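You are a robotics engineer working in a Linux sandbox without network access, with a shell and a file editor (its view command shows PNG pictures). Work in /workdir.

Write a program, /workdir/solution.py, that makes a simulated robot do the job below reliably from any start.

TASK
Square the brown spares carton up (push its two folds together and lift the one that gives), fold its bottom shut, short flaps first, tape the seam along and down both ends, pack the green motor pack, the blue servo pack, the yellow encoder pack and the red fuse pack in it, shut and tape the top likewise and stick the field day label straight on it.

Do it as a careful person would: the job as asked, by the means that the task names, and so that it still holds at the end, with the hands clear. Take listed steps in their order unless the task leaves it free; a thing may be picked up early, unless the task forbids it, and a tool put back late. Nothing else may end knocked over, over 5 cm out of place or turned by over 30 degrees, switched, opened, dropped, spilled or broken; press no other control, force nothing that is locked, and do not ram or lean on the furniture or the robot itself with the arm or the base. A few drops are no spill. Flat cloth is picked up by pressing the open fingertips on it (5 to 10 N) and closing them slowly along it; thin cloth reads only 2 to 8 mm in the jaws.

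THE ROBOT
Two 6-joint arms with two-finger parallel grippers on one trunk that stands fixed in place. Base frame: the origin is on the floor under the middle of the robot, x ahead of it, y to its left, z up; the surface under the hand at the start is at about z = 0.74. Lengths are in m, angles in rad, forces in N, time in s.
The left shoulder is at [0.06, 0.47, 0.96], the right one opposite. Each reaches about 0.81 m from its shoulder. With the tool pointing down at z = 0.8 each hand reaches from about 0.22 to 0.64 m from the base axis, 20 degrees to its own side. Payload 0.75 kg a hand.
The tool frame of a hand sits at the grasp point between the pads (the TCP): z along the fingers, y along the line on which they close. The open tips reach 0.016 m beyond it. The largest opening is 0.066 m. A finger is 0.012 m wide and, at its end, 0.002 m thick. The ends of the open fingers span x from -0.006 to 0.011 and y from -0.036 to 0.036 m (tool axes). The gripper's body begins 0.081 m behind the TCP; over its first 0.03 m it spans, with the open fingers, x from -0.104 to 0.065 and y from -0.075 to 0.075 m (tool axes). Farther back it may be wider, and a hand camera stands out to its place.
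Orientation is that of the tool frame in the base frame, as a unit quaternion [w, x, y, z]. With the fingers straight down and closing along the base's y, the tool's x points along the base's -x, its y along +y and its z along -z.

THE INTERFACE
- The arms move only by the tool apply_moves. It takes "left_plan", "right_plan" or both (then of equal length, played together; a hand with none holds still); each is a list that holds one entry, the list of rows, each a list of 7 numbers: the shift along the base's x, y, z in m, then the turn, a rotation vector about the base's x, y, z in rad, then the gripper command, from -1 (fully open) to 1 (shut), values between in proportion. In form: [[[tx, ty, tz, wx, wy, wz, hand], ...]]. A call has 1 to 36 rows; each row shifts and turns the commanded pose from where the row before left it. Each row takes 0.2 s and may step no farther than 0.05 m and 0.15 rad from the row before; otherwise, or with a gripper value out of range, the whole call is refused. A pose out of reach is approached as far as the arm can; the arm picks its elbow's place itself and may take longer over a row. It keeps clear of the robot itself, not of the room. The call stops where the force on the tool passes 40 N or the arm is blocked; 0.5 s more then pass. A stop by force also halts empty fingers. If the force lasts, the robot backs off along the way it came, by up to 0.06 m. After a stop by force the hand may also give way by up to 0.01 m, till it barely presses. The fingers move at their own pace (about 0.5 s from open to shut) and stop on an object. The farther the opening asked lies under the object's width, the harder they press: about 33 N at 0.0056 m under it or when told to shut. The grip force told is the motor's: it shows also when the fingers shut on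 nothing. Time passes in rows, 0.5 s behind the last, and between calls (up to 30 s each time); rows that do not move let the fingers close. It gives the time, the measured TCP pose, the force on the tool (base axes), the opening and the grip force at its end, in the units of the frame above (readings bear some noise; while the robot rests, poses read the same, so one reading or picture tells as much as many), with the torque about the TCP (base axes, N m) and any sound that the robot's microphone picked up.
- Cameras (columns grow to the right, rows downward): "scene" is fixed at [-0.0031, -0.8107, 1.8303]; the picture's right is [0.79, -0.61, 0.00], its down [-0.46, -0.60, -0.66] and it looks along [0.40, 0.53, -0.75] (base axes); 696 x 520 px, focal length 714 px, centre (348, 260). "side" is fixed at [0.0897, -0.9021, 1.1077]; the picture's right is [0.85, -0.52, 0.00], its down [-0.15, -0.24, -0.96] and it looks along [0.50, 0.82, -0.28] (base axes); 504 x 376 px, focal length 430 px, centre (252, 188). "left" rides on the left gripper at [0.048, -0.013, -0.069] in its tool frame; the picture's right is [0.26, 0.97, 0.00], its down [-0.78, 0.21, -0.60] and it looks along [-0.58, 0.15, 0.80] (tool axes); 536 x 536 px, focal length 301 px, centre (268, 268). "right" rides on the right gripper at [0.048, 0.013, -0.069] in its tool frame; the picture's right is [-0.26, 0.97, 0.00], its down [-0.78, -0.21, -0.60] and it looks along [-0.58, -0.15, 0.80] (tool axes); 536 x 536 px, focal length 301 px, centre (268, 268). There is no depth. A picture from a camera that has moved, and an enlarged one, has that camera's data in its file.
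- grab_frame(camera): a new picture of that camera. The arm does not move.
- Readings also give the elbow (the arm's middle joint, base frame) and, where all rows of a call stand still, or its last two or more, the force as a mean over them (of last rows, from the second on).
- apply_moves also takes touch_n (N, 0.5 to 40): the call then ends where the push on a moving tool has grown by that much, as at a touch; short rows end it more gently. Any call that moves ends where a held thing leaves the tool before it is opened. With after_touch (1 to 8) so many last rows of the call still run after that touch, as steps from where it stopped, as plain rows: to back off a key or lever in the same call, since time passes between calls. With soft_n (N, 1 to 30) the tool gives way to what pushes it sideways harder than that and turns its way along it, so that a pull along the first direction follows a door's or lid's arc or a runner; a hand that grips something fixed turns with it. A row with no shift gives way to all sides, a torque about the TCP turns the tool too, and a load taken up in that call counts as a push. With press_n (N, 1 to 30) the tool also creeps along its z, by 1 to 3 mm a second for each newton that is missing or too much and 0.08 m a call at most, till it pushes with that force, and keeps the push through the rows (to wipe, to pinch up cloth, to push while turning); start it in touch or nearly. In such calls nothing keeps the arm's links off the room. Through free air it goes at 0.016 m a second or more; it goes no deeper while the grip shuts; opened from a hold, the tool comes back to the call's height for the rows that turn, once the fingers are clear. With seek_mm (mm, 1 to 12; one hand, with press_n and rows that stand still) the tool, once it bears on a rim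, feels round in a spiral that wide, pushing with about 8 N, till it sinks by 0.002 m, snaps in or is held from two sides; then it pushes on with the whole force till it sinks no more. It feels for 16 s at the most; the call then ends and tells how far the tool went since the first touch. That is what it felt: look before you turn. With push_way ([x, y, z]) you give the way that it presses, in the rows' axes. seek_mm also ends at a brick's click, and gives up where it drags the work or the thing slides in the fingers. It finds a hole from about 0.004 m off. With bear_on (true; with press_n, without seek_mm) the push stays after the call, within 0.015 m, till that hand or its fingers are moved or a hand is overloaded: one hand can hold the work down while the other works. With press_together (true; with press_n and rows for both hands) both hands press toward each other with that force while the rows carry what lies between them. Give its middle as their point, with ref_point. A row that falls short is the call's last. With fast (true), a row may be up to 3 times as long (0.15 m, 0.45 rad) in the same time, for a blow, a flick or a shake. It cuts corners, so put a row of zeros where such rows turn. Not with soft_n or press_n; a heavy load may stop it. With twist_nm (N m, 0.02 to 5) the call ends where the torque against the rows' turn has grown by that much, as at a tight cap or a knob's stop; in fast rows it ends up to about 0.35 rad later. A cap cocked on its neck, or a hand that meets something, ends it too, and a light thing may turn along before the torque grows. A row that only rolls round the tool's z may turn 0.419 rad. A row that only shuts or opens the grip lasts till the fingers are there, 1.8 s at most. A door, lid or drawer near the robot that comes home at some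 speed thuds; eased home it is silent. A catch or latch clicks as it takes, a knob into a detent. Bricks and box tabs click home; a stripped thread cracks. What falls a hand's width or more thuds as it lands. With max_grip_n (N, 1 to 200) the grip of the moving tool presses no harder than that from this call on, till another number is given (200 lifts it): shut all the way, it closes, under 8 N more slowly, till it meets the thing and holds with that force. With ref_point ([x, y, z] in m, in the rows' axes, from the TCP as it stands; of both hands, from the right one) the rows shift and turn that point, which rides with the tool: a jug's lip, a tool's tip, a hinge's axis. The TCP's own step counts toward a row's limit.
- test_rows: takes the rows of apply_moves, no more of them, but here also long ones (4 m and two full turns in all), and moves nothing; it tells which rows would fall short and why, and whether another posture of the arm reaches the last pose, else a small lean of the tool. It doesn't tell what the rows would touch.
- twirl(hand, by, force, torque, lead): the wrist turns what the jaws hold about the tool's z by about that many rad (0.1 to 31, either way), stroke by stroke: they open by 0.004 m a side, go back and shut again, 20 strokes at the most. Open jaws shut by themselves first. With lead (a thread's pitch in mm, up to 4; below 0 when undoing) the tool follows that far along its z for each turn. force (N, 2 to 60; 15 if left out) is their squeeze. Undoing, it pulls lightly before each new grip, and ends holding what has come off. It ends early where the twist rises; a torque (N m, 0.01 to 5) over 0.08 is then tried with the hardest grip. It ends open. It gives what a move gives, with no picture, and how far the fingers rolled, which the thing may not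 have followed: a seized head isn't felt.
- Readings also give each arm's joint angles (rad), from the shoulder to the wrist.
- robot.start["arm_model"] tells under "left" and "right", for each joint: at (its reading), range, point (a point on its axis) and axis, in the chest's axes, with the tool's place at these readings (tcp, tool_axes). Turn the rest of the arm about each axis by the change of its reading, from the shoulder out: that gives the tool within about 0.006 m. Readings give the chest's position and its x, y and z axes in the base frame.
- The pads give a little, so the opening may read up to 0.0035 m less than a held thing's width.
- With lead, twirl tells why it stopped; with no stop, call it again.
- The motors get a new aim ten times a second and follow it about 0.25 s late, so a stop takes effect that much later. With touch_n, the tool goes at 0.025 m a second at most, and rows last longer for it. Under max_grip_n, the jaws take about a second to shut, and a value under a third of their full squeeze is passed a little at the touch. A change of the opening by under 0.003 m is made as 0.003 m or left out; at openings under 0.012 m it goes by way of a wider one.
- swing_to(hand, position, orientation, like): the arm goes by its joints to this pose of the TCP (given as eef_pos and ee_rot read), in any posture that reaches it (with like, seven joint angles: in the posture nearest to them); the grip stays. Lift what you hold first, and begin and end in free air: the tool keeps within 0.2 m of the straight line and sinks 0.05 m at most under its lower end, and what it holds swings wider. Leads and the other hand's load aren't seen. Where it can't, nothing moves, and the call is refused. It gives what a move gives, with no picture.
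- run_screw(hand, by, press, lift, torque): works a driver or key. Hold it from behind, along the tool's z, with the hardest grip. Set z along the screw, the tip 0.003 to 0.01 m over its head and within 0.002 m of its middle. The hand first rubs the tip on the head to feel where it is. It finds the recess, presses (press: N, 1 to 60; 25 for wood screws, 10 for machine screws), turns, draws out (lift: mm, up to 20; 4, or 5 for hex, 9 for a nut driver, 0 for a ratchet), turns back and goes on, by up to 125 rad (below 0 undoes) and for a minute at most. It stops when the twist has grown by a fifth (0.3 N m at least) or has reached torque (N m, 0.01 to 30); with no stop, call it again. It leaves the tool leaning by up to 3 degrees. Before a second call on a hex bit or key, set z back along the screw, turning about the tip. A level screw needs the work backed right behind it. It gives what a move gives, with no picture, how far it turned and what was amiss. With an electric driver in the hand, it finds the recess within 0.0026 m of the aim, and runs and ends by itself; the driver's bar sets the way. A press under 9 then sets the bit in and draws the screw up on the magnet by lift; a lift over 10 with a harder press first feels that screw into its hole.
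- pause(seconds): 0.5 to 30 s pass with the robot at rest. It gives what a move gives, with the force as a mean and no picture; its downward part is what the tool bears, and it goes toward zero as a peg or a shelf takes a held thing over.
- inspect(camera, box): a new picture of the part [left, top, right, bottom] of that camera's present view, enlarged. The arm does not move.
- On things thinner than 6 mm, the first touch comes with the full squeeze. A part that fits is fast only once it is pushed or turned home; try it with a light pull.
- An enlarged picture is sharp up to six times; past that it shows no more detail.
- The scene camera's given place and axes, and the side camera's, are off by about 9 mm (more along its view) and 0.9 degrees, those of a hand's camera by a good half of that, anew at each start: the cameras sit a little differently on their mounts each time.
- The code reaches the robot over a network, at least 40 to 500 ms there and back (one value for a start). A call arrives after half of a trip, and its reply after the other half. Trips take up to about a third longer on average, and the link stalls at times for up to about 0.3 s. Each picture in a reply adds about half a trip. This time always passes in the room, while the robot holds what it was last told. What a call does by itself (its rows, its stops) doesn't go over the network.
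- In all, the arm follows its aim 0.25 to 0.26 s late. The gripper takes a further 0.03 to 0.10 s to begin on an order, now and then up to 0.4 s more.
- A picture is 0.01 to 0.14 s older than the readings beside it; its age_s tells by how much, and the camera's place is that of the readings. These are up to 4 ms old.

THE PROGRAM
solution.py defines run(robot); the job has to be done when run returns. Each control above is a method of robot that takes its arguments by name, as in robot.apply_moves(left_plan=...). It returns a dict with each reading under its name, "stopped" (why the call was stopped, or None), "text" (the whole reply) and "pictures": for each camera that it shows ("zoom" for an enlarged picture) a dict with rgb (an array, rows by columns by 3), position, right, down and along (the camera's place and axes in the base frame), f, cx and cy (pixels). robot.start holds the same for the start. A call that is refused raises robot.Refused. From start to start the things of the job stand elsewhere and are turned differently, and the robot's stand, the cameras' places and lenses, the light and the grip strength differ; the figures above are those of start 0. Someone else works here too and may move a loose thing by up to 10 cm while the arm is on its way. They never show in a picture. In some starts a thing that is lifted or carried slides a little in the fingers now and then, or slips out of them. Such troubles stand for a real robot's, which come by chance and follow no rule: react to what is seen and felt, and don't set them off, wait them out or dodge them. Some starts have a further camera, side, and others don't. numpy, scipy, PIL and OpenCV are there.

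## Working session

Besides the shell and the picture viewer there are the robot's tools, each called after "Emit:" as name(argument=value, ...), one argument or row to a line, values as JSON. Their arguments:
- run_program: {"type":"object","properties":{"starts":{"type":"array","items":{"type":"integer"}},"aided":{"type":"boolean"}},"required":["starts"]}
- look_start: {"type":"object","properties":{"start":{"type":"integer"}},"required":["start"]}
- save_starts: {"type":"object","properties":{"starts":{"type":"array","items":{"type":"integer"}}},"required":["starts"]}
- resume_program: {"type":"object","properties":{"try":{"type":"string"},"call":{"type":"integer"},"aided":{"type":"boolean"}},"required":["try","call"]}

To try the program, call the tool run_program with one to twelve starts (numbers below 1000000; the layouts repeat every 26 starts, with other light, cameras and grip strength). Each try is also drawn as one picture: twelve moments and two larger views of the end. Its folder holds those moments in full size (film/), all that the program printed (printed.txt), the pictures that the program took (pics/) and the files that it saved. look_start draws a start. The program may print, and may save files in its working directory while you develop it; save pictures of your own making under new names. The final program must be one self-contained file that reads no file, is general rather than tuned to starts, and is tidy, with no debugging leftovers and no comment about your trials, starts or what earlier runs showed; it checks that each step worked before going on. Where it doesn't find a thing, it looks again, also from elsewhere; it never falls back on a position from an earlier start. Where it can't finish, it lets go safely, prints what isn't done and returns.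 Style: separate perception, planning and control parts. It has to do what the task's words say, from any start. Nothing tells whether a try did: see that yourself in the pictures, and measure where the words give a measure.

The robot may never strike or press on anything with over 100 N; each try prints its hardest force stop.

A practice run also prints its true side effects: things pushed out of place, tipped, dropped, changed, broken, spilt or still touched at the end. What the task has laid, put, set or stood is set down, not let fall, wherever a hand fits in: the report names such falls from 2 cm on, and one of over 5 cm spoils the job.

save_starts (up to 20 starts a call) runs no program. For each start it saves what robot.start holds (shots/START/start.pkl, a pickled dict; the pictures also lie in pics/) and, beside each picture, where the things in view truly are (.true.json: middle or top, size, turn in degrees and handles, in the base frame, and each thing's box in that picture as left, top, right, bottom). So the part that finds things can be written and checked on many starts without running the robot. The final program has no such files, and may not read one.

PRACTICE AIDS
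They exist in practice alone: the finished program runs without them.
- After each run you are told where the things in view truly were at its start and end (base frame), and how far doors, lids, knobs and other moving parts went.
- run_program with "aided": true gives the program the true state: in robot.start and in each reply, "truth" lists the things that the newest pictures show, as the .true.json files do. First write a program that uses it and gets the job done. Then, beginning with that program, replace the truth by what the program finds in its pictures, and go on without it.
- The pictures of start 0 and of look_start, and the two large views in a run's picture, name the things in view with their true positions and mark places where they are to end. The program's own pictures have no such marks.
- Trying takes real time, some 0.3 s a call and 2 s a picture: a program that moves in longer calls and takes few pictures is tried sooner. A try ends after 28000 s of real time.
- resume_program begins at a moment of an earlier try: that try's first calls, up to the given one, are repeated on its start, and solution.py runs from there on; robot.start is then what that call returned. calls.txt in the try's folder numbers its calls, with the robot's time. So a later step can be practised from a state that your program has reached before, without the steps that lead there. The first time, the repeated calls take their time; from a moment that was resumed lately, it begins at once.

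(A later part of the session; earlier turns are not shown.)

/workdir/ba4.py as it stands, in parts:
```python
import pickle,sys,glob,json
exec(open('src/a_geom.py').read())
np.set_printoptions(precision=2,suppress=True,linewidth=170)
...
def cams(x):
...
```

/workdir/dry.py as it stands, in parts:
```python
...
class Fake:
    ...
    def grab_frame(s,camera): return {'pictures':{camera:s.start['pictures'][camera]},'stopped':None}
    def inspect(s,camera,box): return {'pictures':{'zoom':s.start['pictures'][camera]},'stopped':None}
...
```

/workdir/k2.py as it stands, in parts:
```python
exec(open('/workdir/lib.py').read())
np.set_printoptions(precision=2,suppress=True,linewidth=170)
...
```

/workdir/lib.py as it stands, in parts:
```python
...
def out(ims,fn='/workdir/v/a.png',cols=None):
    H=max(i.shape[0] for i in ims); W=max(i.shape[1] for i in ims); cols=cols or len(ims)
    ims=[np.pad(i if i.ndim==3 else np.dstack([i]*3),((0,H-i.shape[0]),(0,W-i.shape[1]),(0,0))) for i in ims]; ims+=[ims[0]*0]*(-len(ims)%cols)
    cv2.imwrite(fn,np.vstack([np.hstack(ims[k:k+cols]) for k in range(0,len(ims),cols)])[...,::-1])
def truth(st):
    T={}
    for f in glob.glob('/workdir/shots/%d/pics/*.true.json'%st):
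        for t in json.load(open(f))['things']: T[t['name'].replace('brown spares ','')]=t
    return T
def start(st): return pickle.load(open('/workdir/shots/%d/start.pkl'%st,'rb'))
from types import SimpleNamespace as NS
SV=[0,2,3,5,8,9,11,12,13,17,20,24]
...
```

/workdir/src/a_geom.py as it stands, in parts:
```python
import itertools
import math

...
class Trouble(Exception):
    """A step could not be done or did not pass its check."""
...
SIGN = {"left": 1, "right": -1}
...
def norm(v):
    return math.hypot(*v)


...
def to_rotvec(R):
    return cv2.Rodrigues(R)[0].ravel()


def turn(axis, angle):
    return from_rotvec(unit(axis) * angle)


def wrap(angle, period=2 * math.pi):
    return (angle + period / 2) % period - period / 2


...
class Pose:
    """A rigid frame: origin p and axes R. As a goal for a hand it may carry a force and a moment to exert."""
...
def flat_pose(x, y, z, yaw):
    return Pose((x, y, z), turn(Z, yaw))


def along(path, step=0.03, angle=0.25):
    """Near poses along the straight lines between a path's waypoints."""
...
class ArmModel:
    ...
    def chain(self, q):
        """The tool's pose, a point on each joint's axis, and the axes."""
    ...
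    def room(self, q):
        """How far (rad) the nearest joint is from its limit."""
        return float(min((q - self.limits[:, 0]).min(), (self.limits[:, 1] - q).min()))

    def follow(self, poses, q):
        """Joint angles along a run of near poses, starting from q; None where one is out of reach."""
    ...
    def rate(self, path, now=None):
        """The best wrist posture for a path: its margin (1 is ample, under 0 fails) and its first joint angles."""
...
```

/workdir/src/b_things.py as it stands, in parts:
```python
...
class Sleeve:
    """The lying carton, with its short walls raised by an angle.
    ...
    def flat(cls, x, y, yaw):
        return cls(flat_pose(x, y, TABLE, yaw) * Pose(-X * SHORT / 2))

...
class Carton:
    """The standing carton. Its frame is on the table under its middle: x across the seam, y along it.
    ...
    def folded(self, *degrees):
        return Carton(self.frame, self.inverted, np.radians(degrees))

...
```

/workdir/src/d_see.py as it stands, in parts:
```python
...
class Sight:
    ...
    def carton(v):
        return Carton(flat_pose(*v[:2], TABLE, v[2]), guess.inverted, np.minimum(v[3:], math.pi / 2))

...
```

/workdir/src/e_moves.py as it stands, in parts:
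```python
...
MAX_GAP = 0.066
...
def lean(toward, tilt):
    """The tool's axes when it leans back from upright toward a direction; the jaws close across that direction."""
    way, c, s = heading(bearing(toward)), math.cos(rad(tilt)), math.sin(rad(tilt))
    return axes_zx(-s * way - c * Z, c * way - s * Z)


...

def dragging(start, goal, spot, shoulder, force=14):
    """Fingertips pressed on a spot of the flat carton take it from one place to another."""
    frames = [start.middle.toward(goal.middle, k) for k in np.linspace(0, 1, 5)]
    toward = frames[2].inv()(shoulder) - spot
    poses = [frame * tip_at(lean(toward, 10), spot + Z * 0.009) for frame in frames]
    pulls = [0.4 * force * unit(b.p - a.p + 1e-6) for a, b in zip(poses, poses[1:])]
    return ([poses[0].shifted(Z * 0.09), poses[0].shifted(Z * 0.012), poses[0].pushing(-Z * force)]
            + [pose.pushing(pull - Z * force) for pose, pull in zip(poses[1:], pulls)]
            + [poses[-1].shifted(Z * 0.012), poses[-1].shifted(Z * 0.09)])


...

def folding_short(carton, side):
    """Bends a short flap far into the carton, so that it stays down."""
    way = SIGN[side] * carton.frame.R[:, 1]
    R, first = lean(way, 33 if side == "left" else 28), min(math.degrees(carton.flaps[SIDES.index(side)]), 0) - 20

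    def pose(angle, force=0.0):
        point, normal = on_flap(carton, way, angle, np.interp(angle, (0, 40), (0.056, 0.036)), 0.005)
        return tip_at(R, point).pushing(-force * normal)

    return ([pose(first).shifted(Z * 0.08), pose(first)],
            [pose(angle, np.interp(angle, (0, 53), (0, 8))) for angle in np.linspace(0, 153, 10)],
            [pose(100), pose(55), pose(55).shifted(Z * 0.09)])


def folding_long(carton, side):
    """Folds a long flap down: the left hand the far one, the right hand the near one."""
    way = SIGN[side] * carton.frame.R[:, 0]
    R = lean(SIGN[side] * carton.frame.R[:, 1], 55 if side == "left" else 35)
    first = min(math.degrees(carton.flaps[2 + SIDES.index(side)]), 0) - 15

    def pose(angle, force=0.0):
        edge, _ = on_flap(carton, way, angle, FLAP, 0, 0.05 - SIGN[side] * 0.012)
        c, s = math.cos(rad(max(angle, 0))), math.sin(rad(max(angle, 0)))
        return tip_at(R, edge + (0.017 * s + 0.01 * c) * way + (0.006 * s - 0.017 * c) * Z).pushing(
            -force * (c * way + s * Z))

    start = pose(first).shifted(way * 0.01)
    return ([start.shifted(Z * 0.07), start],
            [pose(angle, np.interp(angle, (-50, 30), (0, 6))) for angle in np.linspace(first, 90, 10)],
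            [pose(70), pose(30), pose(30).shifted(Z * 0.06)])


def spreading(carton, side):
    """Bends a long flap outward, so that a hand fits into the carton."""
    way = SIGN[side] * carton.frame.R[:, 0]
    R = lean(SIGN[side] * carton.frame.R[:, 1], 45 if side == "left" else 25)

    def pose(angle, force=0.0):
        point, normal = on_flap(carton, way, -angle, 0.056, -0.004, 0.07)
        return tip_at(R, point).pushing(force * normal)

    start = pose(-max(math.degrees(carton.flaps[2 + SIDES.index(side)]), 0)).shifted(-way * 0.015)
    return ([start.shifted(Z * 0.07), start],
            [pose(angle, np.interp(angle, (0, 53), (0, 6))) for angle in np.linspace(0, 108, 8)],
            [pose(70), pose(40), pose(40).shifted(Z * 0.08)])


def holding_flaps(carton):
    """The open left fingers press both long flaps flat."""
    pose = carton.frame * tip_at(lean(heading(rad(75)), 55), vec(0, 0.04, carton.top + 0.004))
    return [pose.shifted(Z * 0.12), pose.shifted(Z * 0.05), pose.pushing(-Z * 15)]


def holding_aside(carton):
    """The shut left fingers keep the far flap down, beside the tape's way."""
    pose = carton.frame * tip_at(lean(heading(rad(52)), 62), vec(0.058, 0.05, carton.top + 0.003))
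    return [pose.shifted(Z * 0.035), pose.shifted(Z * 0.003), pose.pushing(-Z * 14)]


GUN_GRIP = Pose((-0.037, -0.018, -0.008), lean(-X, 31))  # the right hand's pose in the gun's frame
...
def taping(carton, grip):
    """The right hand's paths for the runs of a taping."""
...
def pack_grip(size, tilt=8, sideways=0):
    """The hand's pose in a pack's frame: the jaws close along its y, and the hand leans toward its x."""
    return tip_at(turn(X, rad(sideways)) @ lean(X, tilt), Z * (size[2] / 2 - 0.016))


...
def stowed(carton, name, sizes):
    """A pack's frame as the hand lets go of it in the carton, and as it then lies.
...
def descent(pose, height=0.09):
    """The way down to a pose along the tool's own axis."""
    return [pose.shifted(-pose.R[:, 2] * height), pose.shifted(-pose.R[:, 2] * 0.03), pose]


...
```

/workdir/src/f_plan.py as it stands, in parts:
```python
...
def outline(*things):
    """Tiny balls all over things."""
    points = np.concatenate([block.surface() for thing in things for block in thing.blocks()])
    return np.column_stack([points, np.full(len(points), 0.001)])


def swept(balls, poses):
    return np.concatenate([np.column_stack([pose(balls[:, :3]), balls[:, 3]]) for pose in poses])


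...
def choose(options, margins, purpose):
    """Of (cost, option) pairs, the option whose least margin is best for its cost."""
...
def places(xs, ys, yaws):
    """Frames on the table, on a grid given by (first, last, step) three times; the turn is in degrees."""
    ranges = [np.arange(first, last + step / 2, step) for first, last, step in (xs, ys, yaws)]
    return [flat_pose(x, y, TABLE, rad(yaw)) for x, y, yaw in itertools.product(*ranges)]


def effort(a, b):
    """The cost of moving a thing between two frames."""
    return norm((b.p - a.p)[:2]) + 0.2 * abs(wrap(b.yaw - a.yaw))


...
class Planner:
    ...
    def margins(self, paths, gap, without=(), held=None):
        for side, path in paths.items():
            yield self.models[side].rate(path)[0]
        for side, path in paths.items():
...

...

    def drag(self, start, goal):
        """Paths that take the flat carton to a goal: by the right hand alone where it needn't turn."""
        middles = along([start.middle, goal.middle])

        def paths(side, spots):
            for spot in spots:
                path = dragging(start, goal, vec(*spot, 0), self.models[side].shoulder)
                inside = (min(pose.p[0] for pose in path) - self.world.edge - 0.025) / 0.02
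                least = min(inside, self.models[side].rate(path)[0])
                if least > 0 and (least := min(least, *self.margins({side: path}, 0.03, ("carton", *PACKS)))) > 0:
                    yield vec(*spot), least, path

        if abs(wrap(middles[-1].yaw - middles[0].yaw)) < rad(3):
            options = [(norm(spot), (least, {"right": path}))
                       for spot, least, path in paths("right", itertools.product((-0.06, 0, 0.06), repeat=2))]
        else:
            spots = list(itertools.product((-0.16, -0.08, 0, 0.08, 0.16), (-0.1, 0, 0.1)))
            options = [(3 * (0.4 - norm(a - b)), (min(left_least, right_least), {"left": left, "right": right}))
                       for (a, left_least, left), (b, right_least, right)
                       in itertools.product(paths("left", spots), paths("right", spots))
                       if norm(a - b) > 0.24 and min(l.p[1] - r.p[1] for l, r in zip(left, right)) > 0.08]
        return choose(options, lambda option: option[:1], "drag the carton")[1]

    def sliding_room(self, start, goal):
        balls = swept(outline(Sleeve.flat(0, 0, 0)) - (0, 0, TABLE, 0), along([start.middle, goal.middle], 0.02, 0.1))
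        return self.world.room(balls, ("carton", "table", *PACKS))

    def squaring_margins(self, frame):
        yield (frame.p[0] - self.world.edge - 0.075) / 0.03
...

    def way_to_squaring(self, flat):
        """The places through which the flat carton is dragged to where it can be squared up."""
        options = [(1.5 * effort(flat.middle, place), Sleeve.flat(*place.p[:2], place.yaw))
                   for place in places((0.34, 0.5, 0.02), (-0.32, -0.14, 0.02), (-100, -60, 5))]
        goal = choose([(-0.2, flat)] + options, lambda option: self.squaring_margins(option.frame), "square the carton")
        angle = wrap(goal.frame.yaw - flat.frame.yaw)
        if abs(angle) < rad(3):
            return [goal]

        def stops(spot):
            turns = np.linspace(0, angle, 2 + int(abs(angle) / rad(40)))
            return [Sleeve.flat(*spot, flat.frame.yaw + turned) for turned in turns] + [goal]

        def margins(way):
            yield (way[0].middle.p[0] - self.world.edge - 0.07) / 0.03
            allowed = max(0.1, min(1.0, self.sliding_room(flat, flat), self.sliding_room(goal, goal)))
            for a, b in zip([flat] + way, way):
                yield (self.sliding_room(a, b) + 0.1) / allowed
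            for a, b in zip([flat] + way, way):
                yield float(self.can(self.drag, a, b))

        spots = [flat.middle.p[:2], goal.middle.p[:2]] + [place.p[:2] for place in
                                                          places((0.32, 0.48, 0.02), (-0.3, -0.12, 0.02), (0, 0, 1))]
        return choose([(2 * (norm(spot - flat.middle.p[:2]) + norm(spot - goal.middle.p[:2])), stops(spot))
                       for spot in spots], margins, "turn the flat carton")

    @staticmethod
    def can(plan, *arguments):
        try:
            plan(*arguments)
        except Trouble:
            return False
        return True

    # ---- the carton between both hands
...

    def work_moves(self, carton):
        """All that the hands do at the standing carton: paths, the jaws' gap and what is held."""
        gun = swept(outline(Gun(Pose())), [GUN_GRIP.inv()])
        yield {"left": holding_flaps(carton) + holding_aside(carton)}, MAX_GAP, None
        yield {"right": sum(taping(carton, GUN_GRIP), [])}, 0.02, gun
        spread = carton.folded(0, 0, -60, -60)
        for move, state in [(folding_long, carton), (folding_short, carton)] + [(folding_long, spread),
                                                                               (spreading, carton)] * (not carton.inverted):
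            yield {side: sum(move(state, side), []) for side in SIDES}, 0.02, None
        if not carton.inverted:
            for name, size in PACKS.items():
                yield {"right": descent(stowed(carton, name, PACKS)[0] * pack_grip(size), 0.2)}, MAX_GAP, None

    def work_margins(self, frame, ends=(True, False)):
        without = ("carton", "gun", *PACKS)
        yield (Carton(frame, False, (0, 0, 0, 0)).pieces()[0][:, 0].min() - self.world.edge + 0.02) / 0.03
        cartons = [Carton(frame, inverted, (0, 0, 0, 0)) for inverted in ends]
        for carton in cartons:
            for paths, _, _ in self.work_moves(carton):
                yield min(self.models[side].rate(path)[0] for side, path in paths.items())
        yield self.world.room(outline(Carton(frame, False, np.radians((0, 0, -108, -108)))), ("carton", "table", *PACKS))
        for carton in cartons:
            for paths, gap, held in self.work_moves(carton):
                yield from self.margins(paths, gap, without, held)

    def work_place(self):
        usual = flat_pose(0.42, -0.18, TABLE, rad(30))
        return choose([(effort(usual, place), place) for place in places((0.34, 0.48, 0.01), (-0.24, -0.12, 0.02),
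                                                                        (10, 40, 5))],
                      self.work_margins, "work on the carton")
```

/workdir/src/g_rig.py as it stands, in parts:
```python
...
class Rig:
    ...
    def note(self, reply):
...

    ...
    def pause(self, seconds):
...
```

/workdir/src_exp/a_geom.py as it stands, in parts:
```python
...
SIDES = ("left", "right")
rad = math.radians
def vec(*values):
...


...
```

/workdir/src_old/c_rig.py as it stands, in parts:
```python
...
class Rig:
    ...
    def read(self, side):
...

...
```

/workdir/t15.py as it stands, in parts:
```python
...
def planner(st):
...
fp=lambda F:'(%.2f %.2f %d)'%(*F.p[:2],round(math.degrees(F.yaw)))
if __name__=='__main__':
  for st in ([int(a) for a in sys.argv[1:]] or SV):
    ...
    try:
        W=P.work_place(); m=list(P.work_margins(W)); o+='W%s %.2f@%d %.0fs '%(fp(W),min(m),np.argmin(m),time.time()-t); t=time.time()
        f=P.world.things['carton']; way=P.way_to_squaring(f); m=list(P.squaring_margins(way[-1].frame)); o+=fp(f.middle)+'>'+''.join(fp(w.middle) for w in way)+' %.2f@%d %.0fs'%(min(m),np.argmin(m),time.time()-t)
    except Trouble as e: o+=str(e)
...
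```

```bash
cd /workdir; cp src/y_dev.py src_exp/y_dev_old.py; cat > src/y_dev.py <<'EOF'


# ---------------------------------------------------------------- development helpers
import pickle, json, os, glob, io, time, traceback
np.set_printoptions(precision=3, suppress=True, linewidth=170)
_G = globals()


class _P(pickle.Pickler):
    def persistent_id(self, o):
        if isinstance(o, type) and _G.get(o.__name__) is o and o.__module__ == Pose.__module__: return o.__name__
        if isinstance(o, Tap): return '@robot'


def dumps(o):
    b = io.BytesIO(); _P(b).dump(o); return b.getvalue()


def loads(b, robot=None):
    class U(pickle.Unpickler):
        def persistent_load(self, k): return robot if k == '@robot' else _G[k]
    return U(io.BytesIO(b)).load()


class Tap:
    """Wraps the robot; logs every call and keeps the newest truth."""
    def __init__(self, robot):
        self._r = robot; self.start = robot.start; self.Refused = robot.Refused
        self.truth = {}; self.n = 0; self.k = 0; self.job = None; self.last = robot.start; self.log = open('log.txt', 'w')
        self._take(robot.start)
    def _take(self, r):
        self.fresh = set()
        for t in r.get('truth') or []:
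            k = t['name'].replace('brown spares ', ''); self.truth[k] = t; self.fresh.add(k)
        if 'left_eef_pos' in r: self.last = r
    def say(self, *a):
        self.log.write('# ' + ' '.join(str(x) for x in a) + '\n'); self.log.flush()
    def __getattr__(self, name):
        f = getattr(self._r, name)
        def call(**k):
            try: r = f(**k)
            except self.Refused as e:
                self.say('REFUSED', name, e); raise
            self.n += 1; self._take(r)
            o = {a: b for a, b in k.items() if not a.endswith('_plan') and a not in ('position', 'orientation', 'like')}
            n = [(a[0], len(b[0])) for a, b in k.items() if a.endswith('_plan')]
            who = [f.name for f in traceback.extract_stack()[:-1] if f.name not in ('play', 'go', 'run', '<module>', 'call', 'wrapped')][-3:]
            s = '%d %s %s%s t=%s %s' % (self.n, name[:5], n or '', o or '', self.last.get('time_s'), '/'.join(who))
            if r.get('stopped'): s += ' STOP=' + str(r['stopped'])
            if 'left_eef_pos' in r and name != 'grab_frame':
                for h in SIDES:
                    if self.job and (h + '_plan' in k or k.get('hand') == h or name == 'pause'):
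                        a = self.job.rig[h]; q = np.array(r[h + '_joint angles'])[a.model.used] + a.offsets; m = a.model.chain(q)[0]
                        s += ' |%s p%s e%s f%s g%.0f' % (h[0], m.p, ((m.p - a.aim.p) * 1000).round().astype(int), np.round(r[h + '_ft_force']).astype(int), 1000 * r[h + '_finger_gap'])
                extra = [l for l in r['text'].split('\n') if l.startswith('heard')]
                if extra: s += ' || ' + '; '.join(extra)[:200]
            self.log.write(s + '\n'); self.log.flush()
            return r
        return call


def snap(tap, name, cam='scene', centre=None, size=0.5):
    """Saves a picture, enlarged about a point if one is given."""
    if centre is None:
        p = tap.grab_frame(camera=cam)['pictures'][cam]
    else:
        c = tap.cams[cam]; d = np.array(centre) - c['position']; z = d @ c['along']
        u, v = c['cx'] + c['f'] * (d @ c['right']) / z, c['cy'] + c['f'] * (d @ c['down']) / z
        W, H = 2 * c['cx'], 2 * c['cy']; w = min(W, c['f'] * size / z) / 2; h = w * H / W
        u = min(max(u, w), W - w); v = min(max(v, h), H - h)
        p = tap.inspect(camera=cam, box=[int(u - w), int(v - h), int(u + w), int(v + h)])['pictures']['zoom']
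    im = np.ascontiguousarray(p['rgb'][..., ::-1]); im = (255 * (im / 255.) ** 0.75).astype(np.uint8)
    cv2.putText(im, name, (5, 20), 0, 0.7, (0, 255, 255), 2)
    cv2.imwrite('s_%03d_%s.png' % (tap.n, name), im)
    return p


fp = lambda F: '(%.3f %.3f %.1f)' % (*F.p[:2], math.degrees(F.yaw))


def describe(t):
    if isinstance(t, Sleeve): return 'sleeve%s %.0f' % (fp(t.frame), math.degrees(t.angle))
    if isinstance(t, Carton): return 'carton%s %s %s' % (fp(t.frame), 'inv' if t.inverted else 'up', np.degrees(t.flaps).round())
    if isinstance(t, Block): return 'block%s h%.3f' % (fp(t.pose), t.size[2])
    return 'None' if t is None else fp(t.frame)


def true_carton(tap):
    T = tap.truth; s = ''
    if 'carton inside' in tap.fresh: s += ' in %s y%s t%s' % (T['carton inside']['top'], T['carton inside']['yaw'], T['carton inside'].get('tilt'))
    for k in sorted(T):
        if 'now' in T[k] and k in tap.fresh: s += ' %s=%d' % (''.join(w[0] for w in k.split()[1:3]), T[k]['now'])
    return s


def dev_run(robot, until=None, hook=None):
    tap = Tap(robot); st = os.getcwd().split('start')[-1].split('_')[0]; first = 0
    if robot.start.get('time_s', 0) > 1:
        t = robot.start['time_s']
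        fn = min(sorted(glob.glob('/workdir/runs/*_start%s*/state_*.pkl' % st), reverse=True), key=lambda f: round(abs(float(f[:-4].split('_')[-1]) - t), 1))
        first, job, tap.cams, tap.n, truth = loads(open(fn, 'rb').read(), tap); tap.truth = {**truth, **tap.truth}; print('from', fn[14:], t)
        job.rig.note(robot.start)
    else:
        tap.cams = {c: {k: v for k, v in p.items() if k != 'rgb'} for c, p in robot.start['pictures'].items()}; job = Job(tap)
    tap.job = job; _G['TAP'] = tap

    def logged(name):
        f = _G[name]
        def wrapped(sights, *a):
            t0 = time.process_time(); r = f(sights, *a)
            tap.say(name, a[0] if a and isinstance(a[0], str) else '', describe(r) if not isinstance(r, Pose) else (r.p, np.degrees(to_rotvec(r.R))), '%.1fs' % (time.process_time() - t0),
                    ('TRUE' + true_carton(tap)) if 'carton' in name or 'sleeve' in name else '')
            if len(sights) < 8: open('f_%03d_%s.pkl' % (tap.n, name), 'wb').write(dumps(([(s.view, job.eyes.gains[s.view.camera]) for s in sights], a, r)))
            return r
        _G[name] = wrapped
    for name in [n for n in _G if n.startswith('find_')]: logged(name)
    init = Trouble.__init__
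    def trouble(self, *a):
        Exception.__init__(self, *a)
        if 'choose' not in [f.name for f in traceback.extract_stack()[-2:]]: tap.say('TROUBLE', *a)
    Trouble.__init__ = trouble
    if hook: hook(job, tap)
    steps = job.steps()
    for i, (words, step) in enumerate(steps):
        if i < first: continue
        if i > first or first == 0:
            job.rig.pause(0.5)
            open('state_%02d_%d_%s.pkl' % (i, tap.n, tap.last['time_s']), 'wb').write(dumps((i, job, tap.cams, tap.n, tap.truth)))
        if i == until: print('until', tap.n, tap.last['time_s']); return job
        tap.say('STEP', i, words)
        if not job.attempt(words, step): print('FAILED at', i, tap.n); return job
    print('done', tap.n, tap.last['time_s'])
    return job
EOF
python3 - <<'EOF'
s=open('/workdir/lib.py').read()
s=s.replace("from types import","SH=vec(0.006,0,0)\nSIZE={'green motor pack':PACKS['green'],'blue servo pack':PACKS['blue'],'yellow encoder pack':PACKS['yellow'],'red fuse pack':PACKS['red']}\nfrom types import")
open('/workdir/lib.py','w').write(s)
EOF
python3 t15.py
```

```text
0 e0.29 W(0.41 -0.18 35) 0.24@4 2s (0.54 -0.28 -84)>(0.40 -0.22 -85) 1.00@3 0s
2 e0.29 W(0.41 -0.18 35) 0.24@4 2s (0.44 -0.24 -74)>(0.44 -0.18 -74)(0.44 -0.18 -80)(0.44 -0.18 -80) 1.00@3 0s
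3 e0.27 W(0.41 -0.18 35) 0.25@4 2s (0.48 -0.31 -111)>(0.36 -0.18 -111)(0.36 -0.18 -80)(0.40 -0.28 -80) 1.00@3 3s
5 e0.28 W(0.41 -0.18 25) 0.22@5 2s (0.43 -0.35 -90)>(0.42 -0.24 -90)(0.42 -0.24 -85)(0.40 -0.26 -85) 1.00@3 1s
8 e0.23 W(0.36 -0.20 20) 0.23@5 4s there is no room or no reach to turn the flat carton
9 e0.28 W(0.41 -0.18 35) 0.24@4 2s (0.47 -0.35 -89)>(0.38 -0.22 -89)(0.38 -0.22 -80)(0.40 -0.24 -80) 1.00@0 2s
11 e0.29 W(0.41 -0.18 35) 0.24@4 2s (0.38 -0.22 -86)>(0.40 -0.14 -85) 0.51@4 1s
12 e0.29 W(0.41 -0.18 35) 0.25@4 2s (0.40 -0.18 -97)>(0.40 -0.18 -97) 1.00@3 0s
13 e0.29 W(0.41 -0.18 35) 0.25@4 2s there is no room or no reach to turn the flat carton
17 e0.28 W(0.41 -0.18 25) 0.21@5 2s (0.51 -0.30 -30)>(0.42 -0.20 -30)(0.42 -0.20 -55)(0.42 -0.20 -80)(0.42 -0.22 -80) 1.00@3 2s
20 e0.28 W(0.41 -0.18 35) 0.25@4 2s (0.39 -0.28 -86)>(0.38 -0.22 -86)(0.38 -0.22 -80)(0.40 -0.22 -80) 0.82@5 2s
24 e0.29 W(0.41 -0.18 35) 0.24@4 2s (0.45 -0.29 -120)>(0.44 -0.20 -120)(0.44 -0.20 -85)(0.40 -0.20 -85) 1.00@3 3s
```

```bash
cd /workdir; cat > t16.py <<'EOF'
exec(open('t15.py').read().replace("__name__=='__main__'","0"))
P=planner(0)
def why(m,path):
    slack = m.upper + m.fore - max(norm(p.p - m.hand * p.R[:, 2] - m.shoulder) for p in path)
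    mg,q=m.rate(path)
    if q is None: return 'X%.0f'%(slack*1000)
    tr=m.follow(along(path,0.05),q); room=np.minimum(tr-m.limits[:,0],m.limits[:,1]-tr).min(0)
    return '%.1f[s%.0f j%d %.2f w%.2f]'%(mg,slack*1000,room.argmin()+1,room.min(),tr[np.abs(tr[:,4]).argmin(),4])
if __name__=='__main__':
  for W in ((0.41,-0.18,30),(0.41,-0.16,30),(0.45,-0.18,30),(0.38,-0.18,20)):
    print(W)
    for inv in (True,False):
        print('  ',' | '.join(' '.join(s[0]+why(P.models[s],p) for s,p in paths.items()) for paths,_,_ in P.work_moves(Carton(flat_pose(*W[:2],TABLE,rad(W[2])),inv,(0,0,0,0)))))
EOF
python3 t16.py
```

```text
(0.41, -0.18, 30)
   l1.3[s37 j2 0.33 w0.40] | r1.5[s61 j5 0.38 w-0.41] | l0.9[s34 j2 0.51 w0.28] r3.4[s142 j5 0.77 w1.21] | l0.3[s13 j2 0.46 w0.73] r1.6[s56 j5 0.39 w1.30]
   l0.7[s45 j2 0.22 w0.29] | r1.2[s71 j2 0.33 w0.37] | l0.1[s56 j2 0.39 w0.11] r3.4[s171 j2 0.76 w1.05] | l1.4[s40 j2 0.37 w0.56] r2.6[s89 j5 0.61 w1.14] | l0.1[s55 j2 0.32 w0.11] r3.4[s171 j3 0.75 w0.87] | l1.3[s56 j2 0.40 w0.36] r3.4[s161 j3 0.92 w0.79] | r2.8[s144 j2 0.65 w0.69] | r2.3[s71 j5 0.54 w1.06] | r3.1[s158 j2 0.83 w0.72] | r2.8[s105 j2 0.64 w0.84]
(0.41, -0.16, 30)
   l1.4[s50 j2 0.39 w0.37] | r1.4[s42 j5 0.36 w-0.45] | l0.6[s48 j2 0.57 w0.22] r3.5[s132 j5 0.78 w1.20] | l0.9[s29 j2 0.53 w0.67] r1.6[s53 j5 0.40 w1.30]
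   l0.9[s59 j2 0.27 w0.28] | r0.9[s51 j2 0.26 w0.42] | l-0.2[s71 j2 0.45 w0.06] r3.3[s160 j2 0.73 w1.03] | l1.8[s56 j2 0.44 w0.50] r2.7[s85 j2 0.61 w1.14] | l-0.2[s68 j2 0.37 w0.06] r3.3[s160 j2 0.73 w0.85] | l1.1[s71 j2 0.44 w0.33] r3.4[s149 j5 0.94 w0.78] | r2.7[s135 j2 0.62 w0.71] | r2.2[s61 j5 0.52 w1.08] | r3.2[s147 j2 0.80 w0.74] | r2.6[s94 j2 0.60 w0.87]
(0.45, -0.18, 30)
   l0.1[s8 j2 0.16 w0.50] | r1.2[s58 j2 0.44 w-0.34] | l0.1[s9 j2 0.37 w0.35] r3.1[s112 j5 0.70 w1.29] | lX-5 r0.7[s22 j5 0.27 w1.39]
   l-0.1[s16 j2 0.06 w0.38] | r1.0[s68 j2 0.32 w0.31] | l0.5[s30 j2 0.32 w0.19] r2.9[s137 j2 0.67 w1.11] | l0.6[s21 j2 0.29 w0.63] r1.9[s53 j5 0.51 w1.24] | l0.5[s26 j2 0.19 w0.19] r2.9[s137 j2 0.67 w0.93] | l1.0[s31 j2 0.29 w0.47] r3.8[s132 j5 0.87 w0.85] | r2.4[s114 j2 0.56 w0.77] | r1.4[s40 j5 0.44 w1.15] | r3.4[s133 j2 0.75 w0.77] | r2.3[s78 j2 0.55 w0.92]
(0.38, -0.18, 20)
   l0.5[s18 j2 0.23 w0.52] | r0.1[s8 j2 0.19 w0.72] | l0.8[s24 j2 0.48 w0.30] r4.3[s170 j5 0.93 w1.04] | l0.7[s24 j2 0.51 w0.70] r2.5[s115 j5 0.58 w1.13]
   l0.2[s26 j2 0.13 w0.44] | r0.1[s17 j2 0.11 w0.69] | l0.4[s46 j2 0.41 w0.18] r3.8[s205 j2 0.85 w0.86] | l1.7[s51 j2 0.42 w0.53] r3.5[s152 j2 0.78 w0.95] | l0.4[s36 j2 0.24 w0.18] r2.8[s205 j3 0.66 w0.67] | l1.3[s48 j2 0.35 w0.49] r2.7[s181 j3 0.85 w0.64] | r2.5[s173 j2 0.71 w0.60] | r2.9[s104 j5 0.65 w0.96] | r3.0[s171 j2 0.88 w0.69] | r3.1[s124 j2 0.70 w0.79]
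```

```bash
cd /workdir; python3 - <<'EOF'
s=open('src/a_geom.py').read().replace("import itertools\n","import functools\nimport heapq\nimport itertools\n",1); open('src/a_geom.py','w').write(s)
s=open('src/e_moves.py').read()
s=s.replace("def dragging(start, goal, spot, shoulder, force=14):","def dragging(start, goal, spot, shoulder, tilt, force=14):").replace("lean(toward, 10), spot + Z * 0.009)","lean(toward, tilt), spot + Z * 0.009)")
s=s.replace("def folding_short(carton, side):","def folding_short(carton, side, more):").replace('lean(way, 33 if side == "left" else 28), min(','lean(way, 30 + more), min(')
s=s.replace("def folding_long(carton, side):","def folding_long(carton, side, more):").replace('55 if side == "left" else 35)','45 + 10 * SIGN[side] + more)')
s=s.replace("def spreading(carton, side):","def spreading(carton, side, more):").replace('45 if side == "left" else 25)','35 + 10 * SIGN[side] + more)')
s=s.replace('''def folding_short(''','''# The moves on the flaps give three paths: the way in, the work, and the way out. The hand leans by so much more than usual.


def folding_short(''')
open('src/e_moves.py','w').write(s)
s=open('src/f_plan.py').read()
old=s[s.index('    def drag(self'):s.index('    def sliding_room(')]
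new='''    def drag(self, start, goal):
        """Paths that take the flat carton to a goal: by the right hand alone where it needn't turn."""
        def paths(side, spots):
            shoulder = self.models[side].shoulder
            for spot in (vec(x, y, 0) for x, y in spots):
                ends = [start.middle(spot), goal.middle(spot)]
                reach = max(norm((end - shoulder)[:2]) for end in ends)
                if reach < 0.66 and min(end[0] for end in ends) > self.world.edge + 0.02:
                    path = dragging(start, goal, spot, shoulder, float(np.interp(reach, (0.57, 0.63), (5, 16))))
                    yield spot, functools.cache(lambda path=path: min(
                        self.margins({side: path}, 0.03, ("carton", *PACKS)))), path

        if abs(wrap(goal.frame.yaw - start.frame.yaw)) < rad(4):
            options = [(norm(spot), ([margin], {"right": path}))
                       for spot, margin, path in paths("right", itertools.product((-0.06, 0, 0.06), repeat=2))]
        else:
            spots = list(itertools.product((-0.165, -0.11, 0, 0.11, 0.165), (-0.105, 0, 0.105)))
            options = [(3 * (0.4 - norm(a - b)), ([left_margin, right_margin], {"left": left, "right": right}))
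                       for (a, left_margin, left), (b, right_margin, right)
                       in itertools.product(paths("left", spots), paths("right", spots))
                       if norm(a - b) > 0.24 and min(l.p[1] - r.p[1] for l, r in zip(left, right)) > 0.1]
        return choose(options, lambda option: (margin() for margin in option[0]), "drag the carton")[1]

'''
s=s.replace(old,new)
old=s[s.index('    def way_to_squaring('):s.index('    @staticmethod')]
new='''    def squaring_place(self, flat):
        options = [(1.5 * effort(flat.middle, place), Sleeve.flat(*place.p[:2], place.yaw))
                   for place in places((0.34, 0.5, 0.02), (-0.32, -0.14, 0.02), (-100, -60, 5))]
        straight = [(cost - 0.1, Sleeve.flat(*option.middle.p[:2], flat.frame.yaw)) for cost, option in options
                    if abs(wrap(option.frame.yaw - flat.frame.yaw)) < rad(2.5)]
        return choose([(-0.3, flat)] + straight + options, lambda option: self.squaring_margins(option.frame),
                      "square the carton")

    def way(self, flat, goal):
        """The places through which the flat carton is dragged to a goal, turning it a part of the way at a time."""
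        angle = wrap(goal.frame.yaw - flat.frame.yaw)
        turns = math.ceil((abs(angle) - rad(4)) / rad(35))
        spots = [tuple(place.p[:2]) for place in places((0.32, 0.5, 0.02), (-0.32, -0.12, 0.02), (0, 0, 1))]
        first, last = (0, *flat.middle.p[:2]), (turns, *goal.middle.p[:2])

        @functools.cache
        def at(stop):
            lying = Sleeve.flat(*stop[1:], flat.frame.yaw + angle * stop[0] / max(turns, 1))
            return lying, min(1.0, (stop[1] - self.world.edge - 0.07) / 0.03, self.sliding_room(lying, lying))

        queue, reached = [(0.0, [first])], set()
        while queue:
            cost, stops = heapq.heappop(queue)
            stop = stops[-1]
            if stop in reached:
                continue
            if len(stops) > 1:
                (before, had), (lying, has) = at(stops[-2]), at(stop)
                if self.sliding_room(before, lying) < min(had, has, 0.3) - 0.1 or not self.can(self.drag, before, lying):
                    continue
            if stop == last:
                return [at(stop)[0] for stop in stops[1:]]
            reached.add(stop)
            onward = [(stop[0] + 1, *spot) for spot in spots + [last[1:]] if math.dist(spot, stop[1:]) < 0.07]
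            for step in [last] if stop[0] == turns else onward + [(0, *spot) for spot in spots if stop == first]:
                if step == last or at(step)[1] > 0.1:
                    heapq.heappush(queue, (cost + 0.25 - 0.1 * at(step)[1] + math.dist(step[1:], stop[1:]), stops + [step]))
        raise Trouble("there is no room to turn the flat carton")

'''
s=s.replace(old,new)
old=s[s.index('    def work_moves('):s.index('    def work_margins(')]
new='''    def flap_moves(self, move, carton):
        """The three parts of a move on two flaps, each as both hands' paths."""
        parts = [choose([(0.03 * abs(more), move(carton, side, more)) for more in (0, 4, -7, -14)],
                        lambda parts: [self.models[side].rate(sum(parts, []))[0]], "fold a flap") for side in SIDES]
        return [dict(zip(SIDES, part)) for part in zip(*parts)]

    def work_moves(self, carton):
        """All that the hands do at the standing carton: paths, the jaws' gap and what is held."""
        yield {"left": holding_flaps(carton) + holding_aside(carton)}, MAX_GAP, None
        yield {"right": sum(taping(carton, GUN_GRIP), [])}, 0.02, swept(outline(Gun(Pose())), [GUN_GRIP.inv()])
        moves = [(folding_short, carton), (folding_long, carton.folded(0, 0, *[0 if carton.inverted else -60] * 2))]
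        for move, state in moves + [(spreading, carton)] * (not carton.inverted):
            parts = self.flap_moves(move, state)
            yield {side: sum((part[side] for part in parts), []) for side in SIDES}, 0.02, None
        for name in [] if carton.inverted else PACKS:
            yield {"right": descent(stowed(carton, name, PACKS)[0] * pack_grip(PACKS[name]), 0.2)}, MAX_GAP, None

'''
s=s.replace(old,new)
old=s[s.index('        cartons = [Carton(frame, inverted'):s.index('    def work_place(')]
new='''        yield self.world.room(outline(Carton(frame, False, np.radians((0, 0, -108, -108)))), ("carton", "table", *PACKS))
        try:
            for inverted in ends:
                for paths, gap, held in self.work_moves(Carton(frame, inverted, (0, 0, 0, 0))):
                    yield from self.margins(paths, gap, without, held)
        except Trouble:
            yield -1.0

'''
s=s.replace(old,new)
open('src/f_plan.py','w').write(s)
s=open('t15.py').read().replace("way=P.way_to_squaring(f); m=list(P.squaring_margins(way[-1].frame))","g=P.squaring_place(f); m=list(P.squaring_margins(g.frame)); way=P.way(f,g)"); open('t15.py','w').write(s)
EOF
python3 t15.py
```

```text
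0 e0.29 W(0.42 -0.16 30) 0.70@10 2s (0.54 -0.28 -84)>(0.40 -0.22 -84) 1.00@3 0s
2 e0.29 W(0.42 -0.16 30) 0.70@10 1s (0.44 -0.24 -74)>(0.44 -0.14 -74) 0.99@4 0s
3 e0.27 W(0.40 -0.16 30) 0.74@17 1s (0.48 -0.31 -111)>(0.44 -0.26 -111)(0.44 -0.26 -80)(0.40 -0.28 -80) 1.00@3 5s
5 e0.28 W(0.40 -0.18 30) 0.51@0 1s (0.43 -0.35 -90)>(0.40 -0.24 -90) 1.00@3 0s
8 e0.23 W(0.37 -0.18 30) 0.48@1 3s (0.46 -0.30 -8)>(0.42 -0.26 -8)(0.42 -0.26 -34)(0.40 -0.24 -59)(0.34 -0.22 -85) 0.41@5 7s
9 e0.28 W(0.41 -0.18 30) 0.45@6 1s (0.47 -0.35 -89)>(0.40 -0.24 -89)(0.40 -0.24 -80) 1.00@0 2s
11 e0.29 W(0.42 -0.16 30) 0.71@10 3s (0.38 -0.22 -86)>(0.40 -0.14 -86) 0.49@4 1s
12 e0.29 W(0.42 -0.16 30) 0.70@10 2s (0.40 -0.18 -97)> 1.00@3 0s
13 e0.29 W(0.42 -0.16 30) 0.70@10 1s (0.46 -0.29 -146)>(0.42 -0.18 -146)(0.42 -0.22 -115)(0.44 -0.24 -85)(0.40 -0.26 -85) 1.00@3 5s
17 e0.28 W(0.40 -0.18 30) 0.51@0 1s (0.51 -0.30 -30)>(0.44 -0.24 -30)(0.42 -0.22 -55)(0.42 -0.22 -80) 1.00@3 3s
20 e0.28 W(0.41 -0.16 30) 0.62@10 1s (0.39 -0.28 -86)>(0.40 -0.24 -86)(0.40 -0.22 -80) 0.82@5 1s
24 e0.29 W(0.42 -0.16 30) 0.71@10 3s (0.45 -0.29 -120)>(0.40 -0.14 -120)(0.40 -0.20 -85) 1.00@3 9s
```

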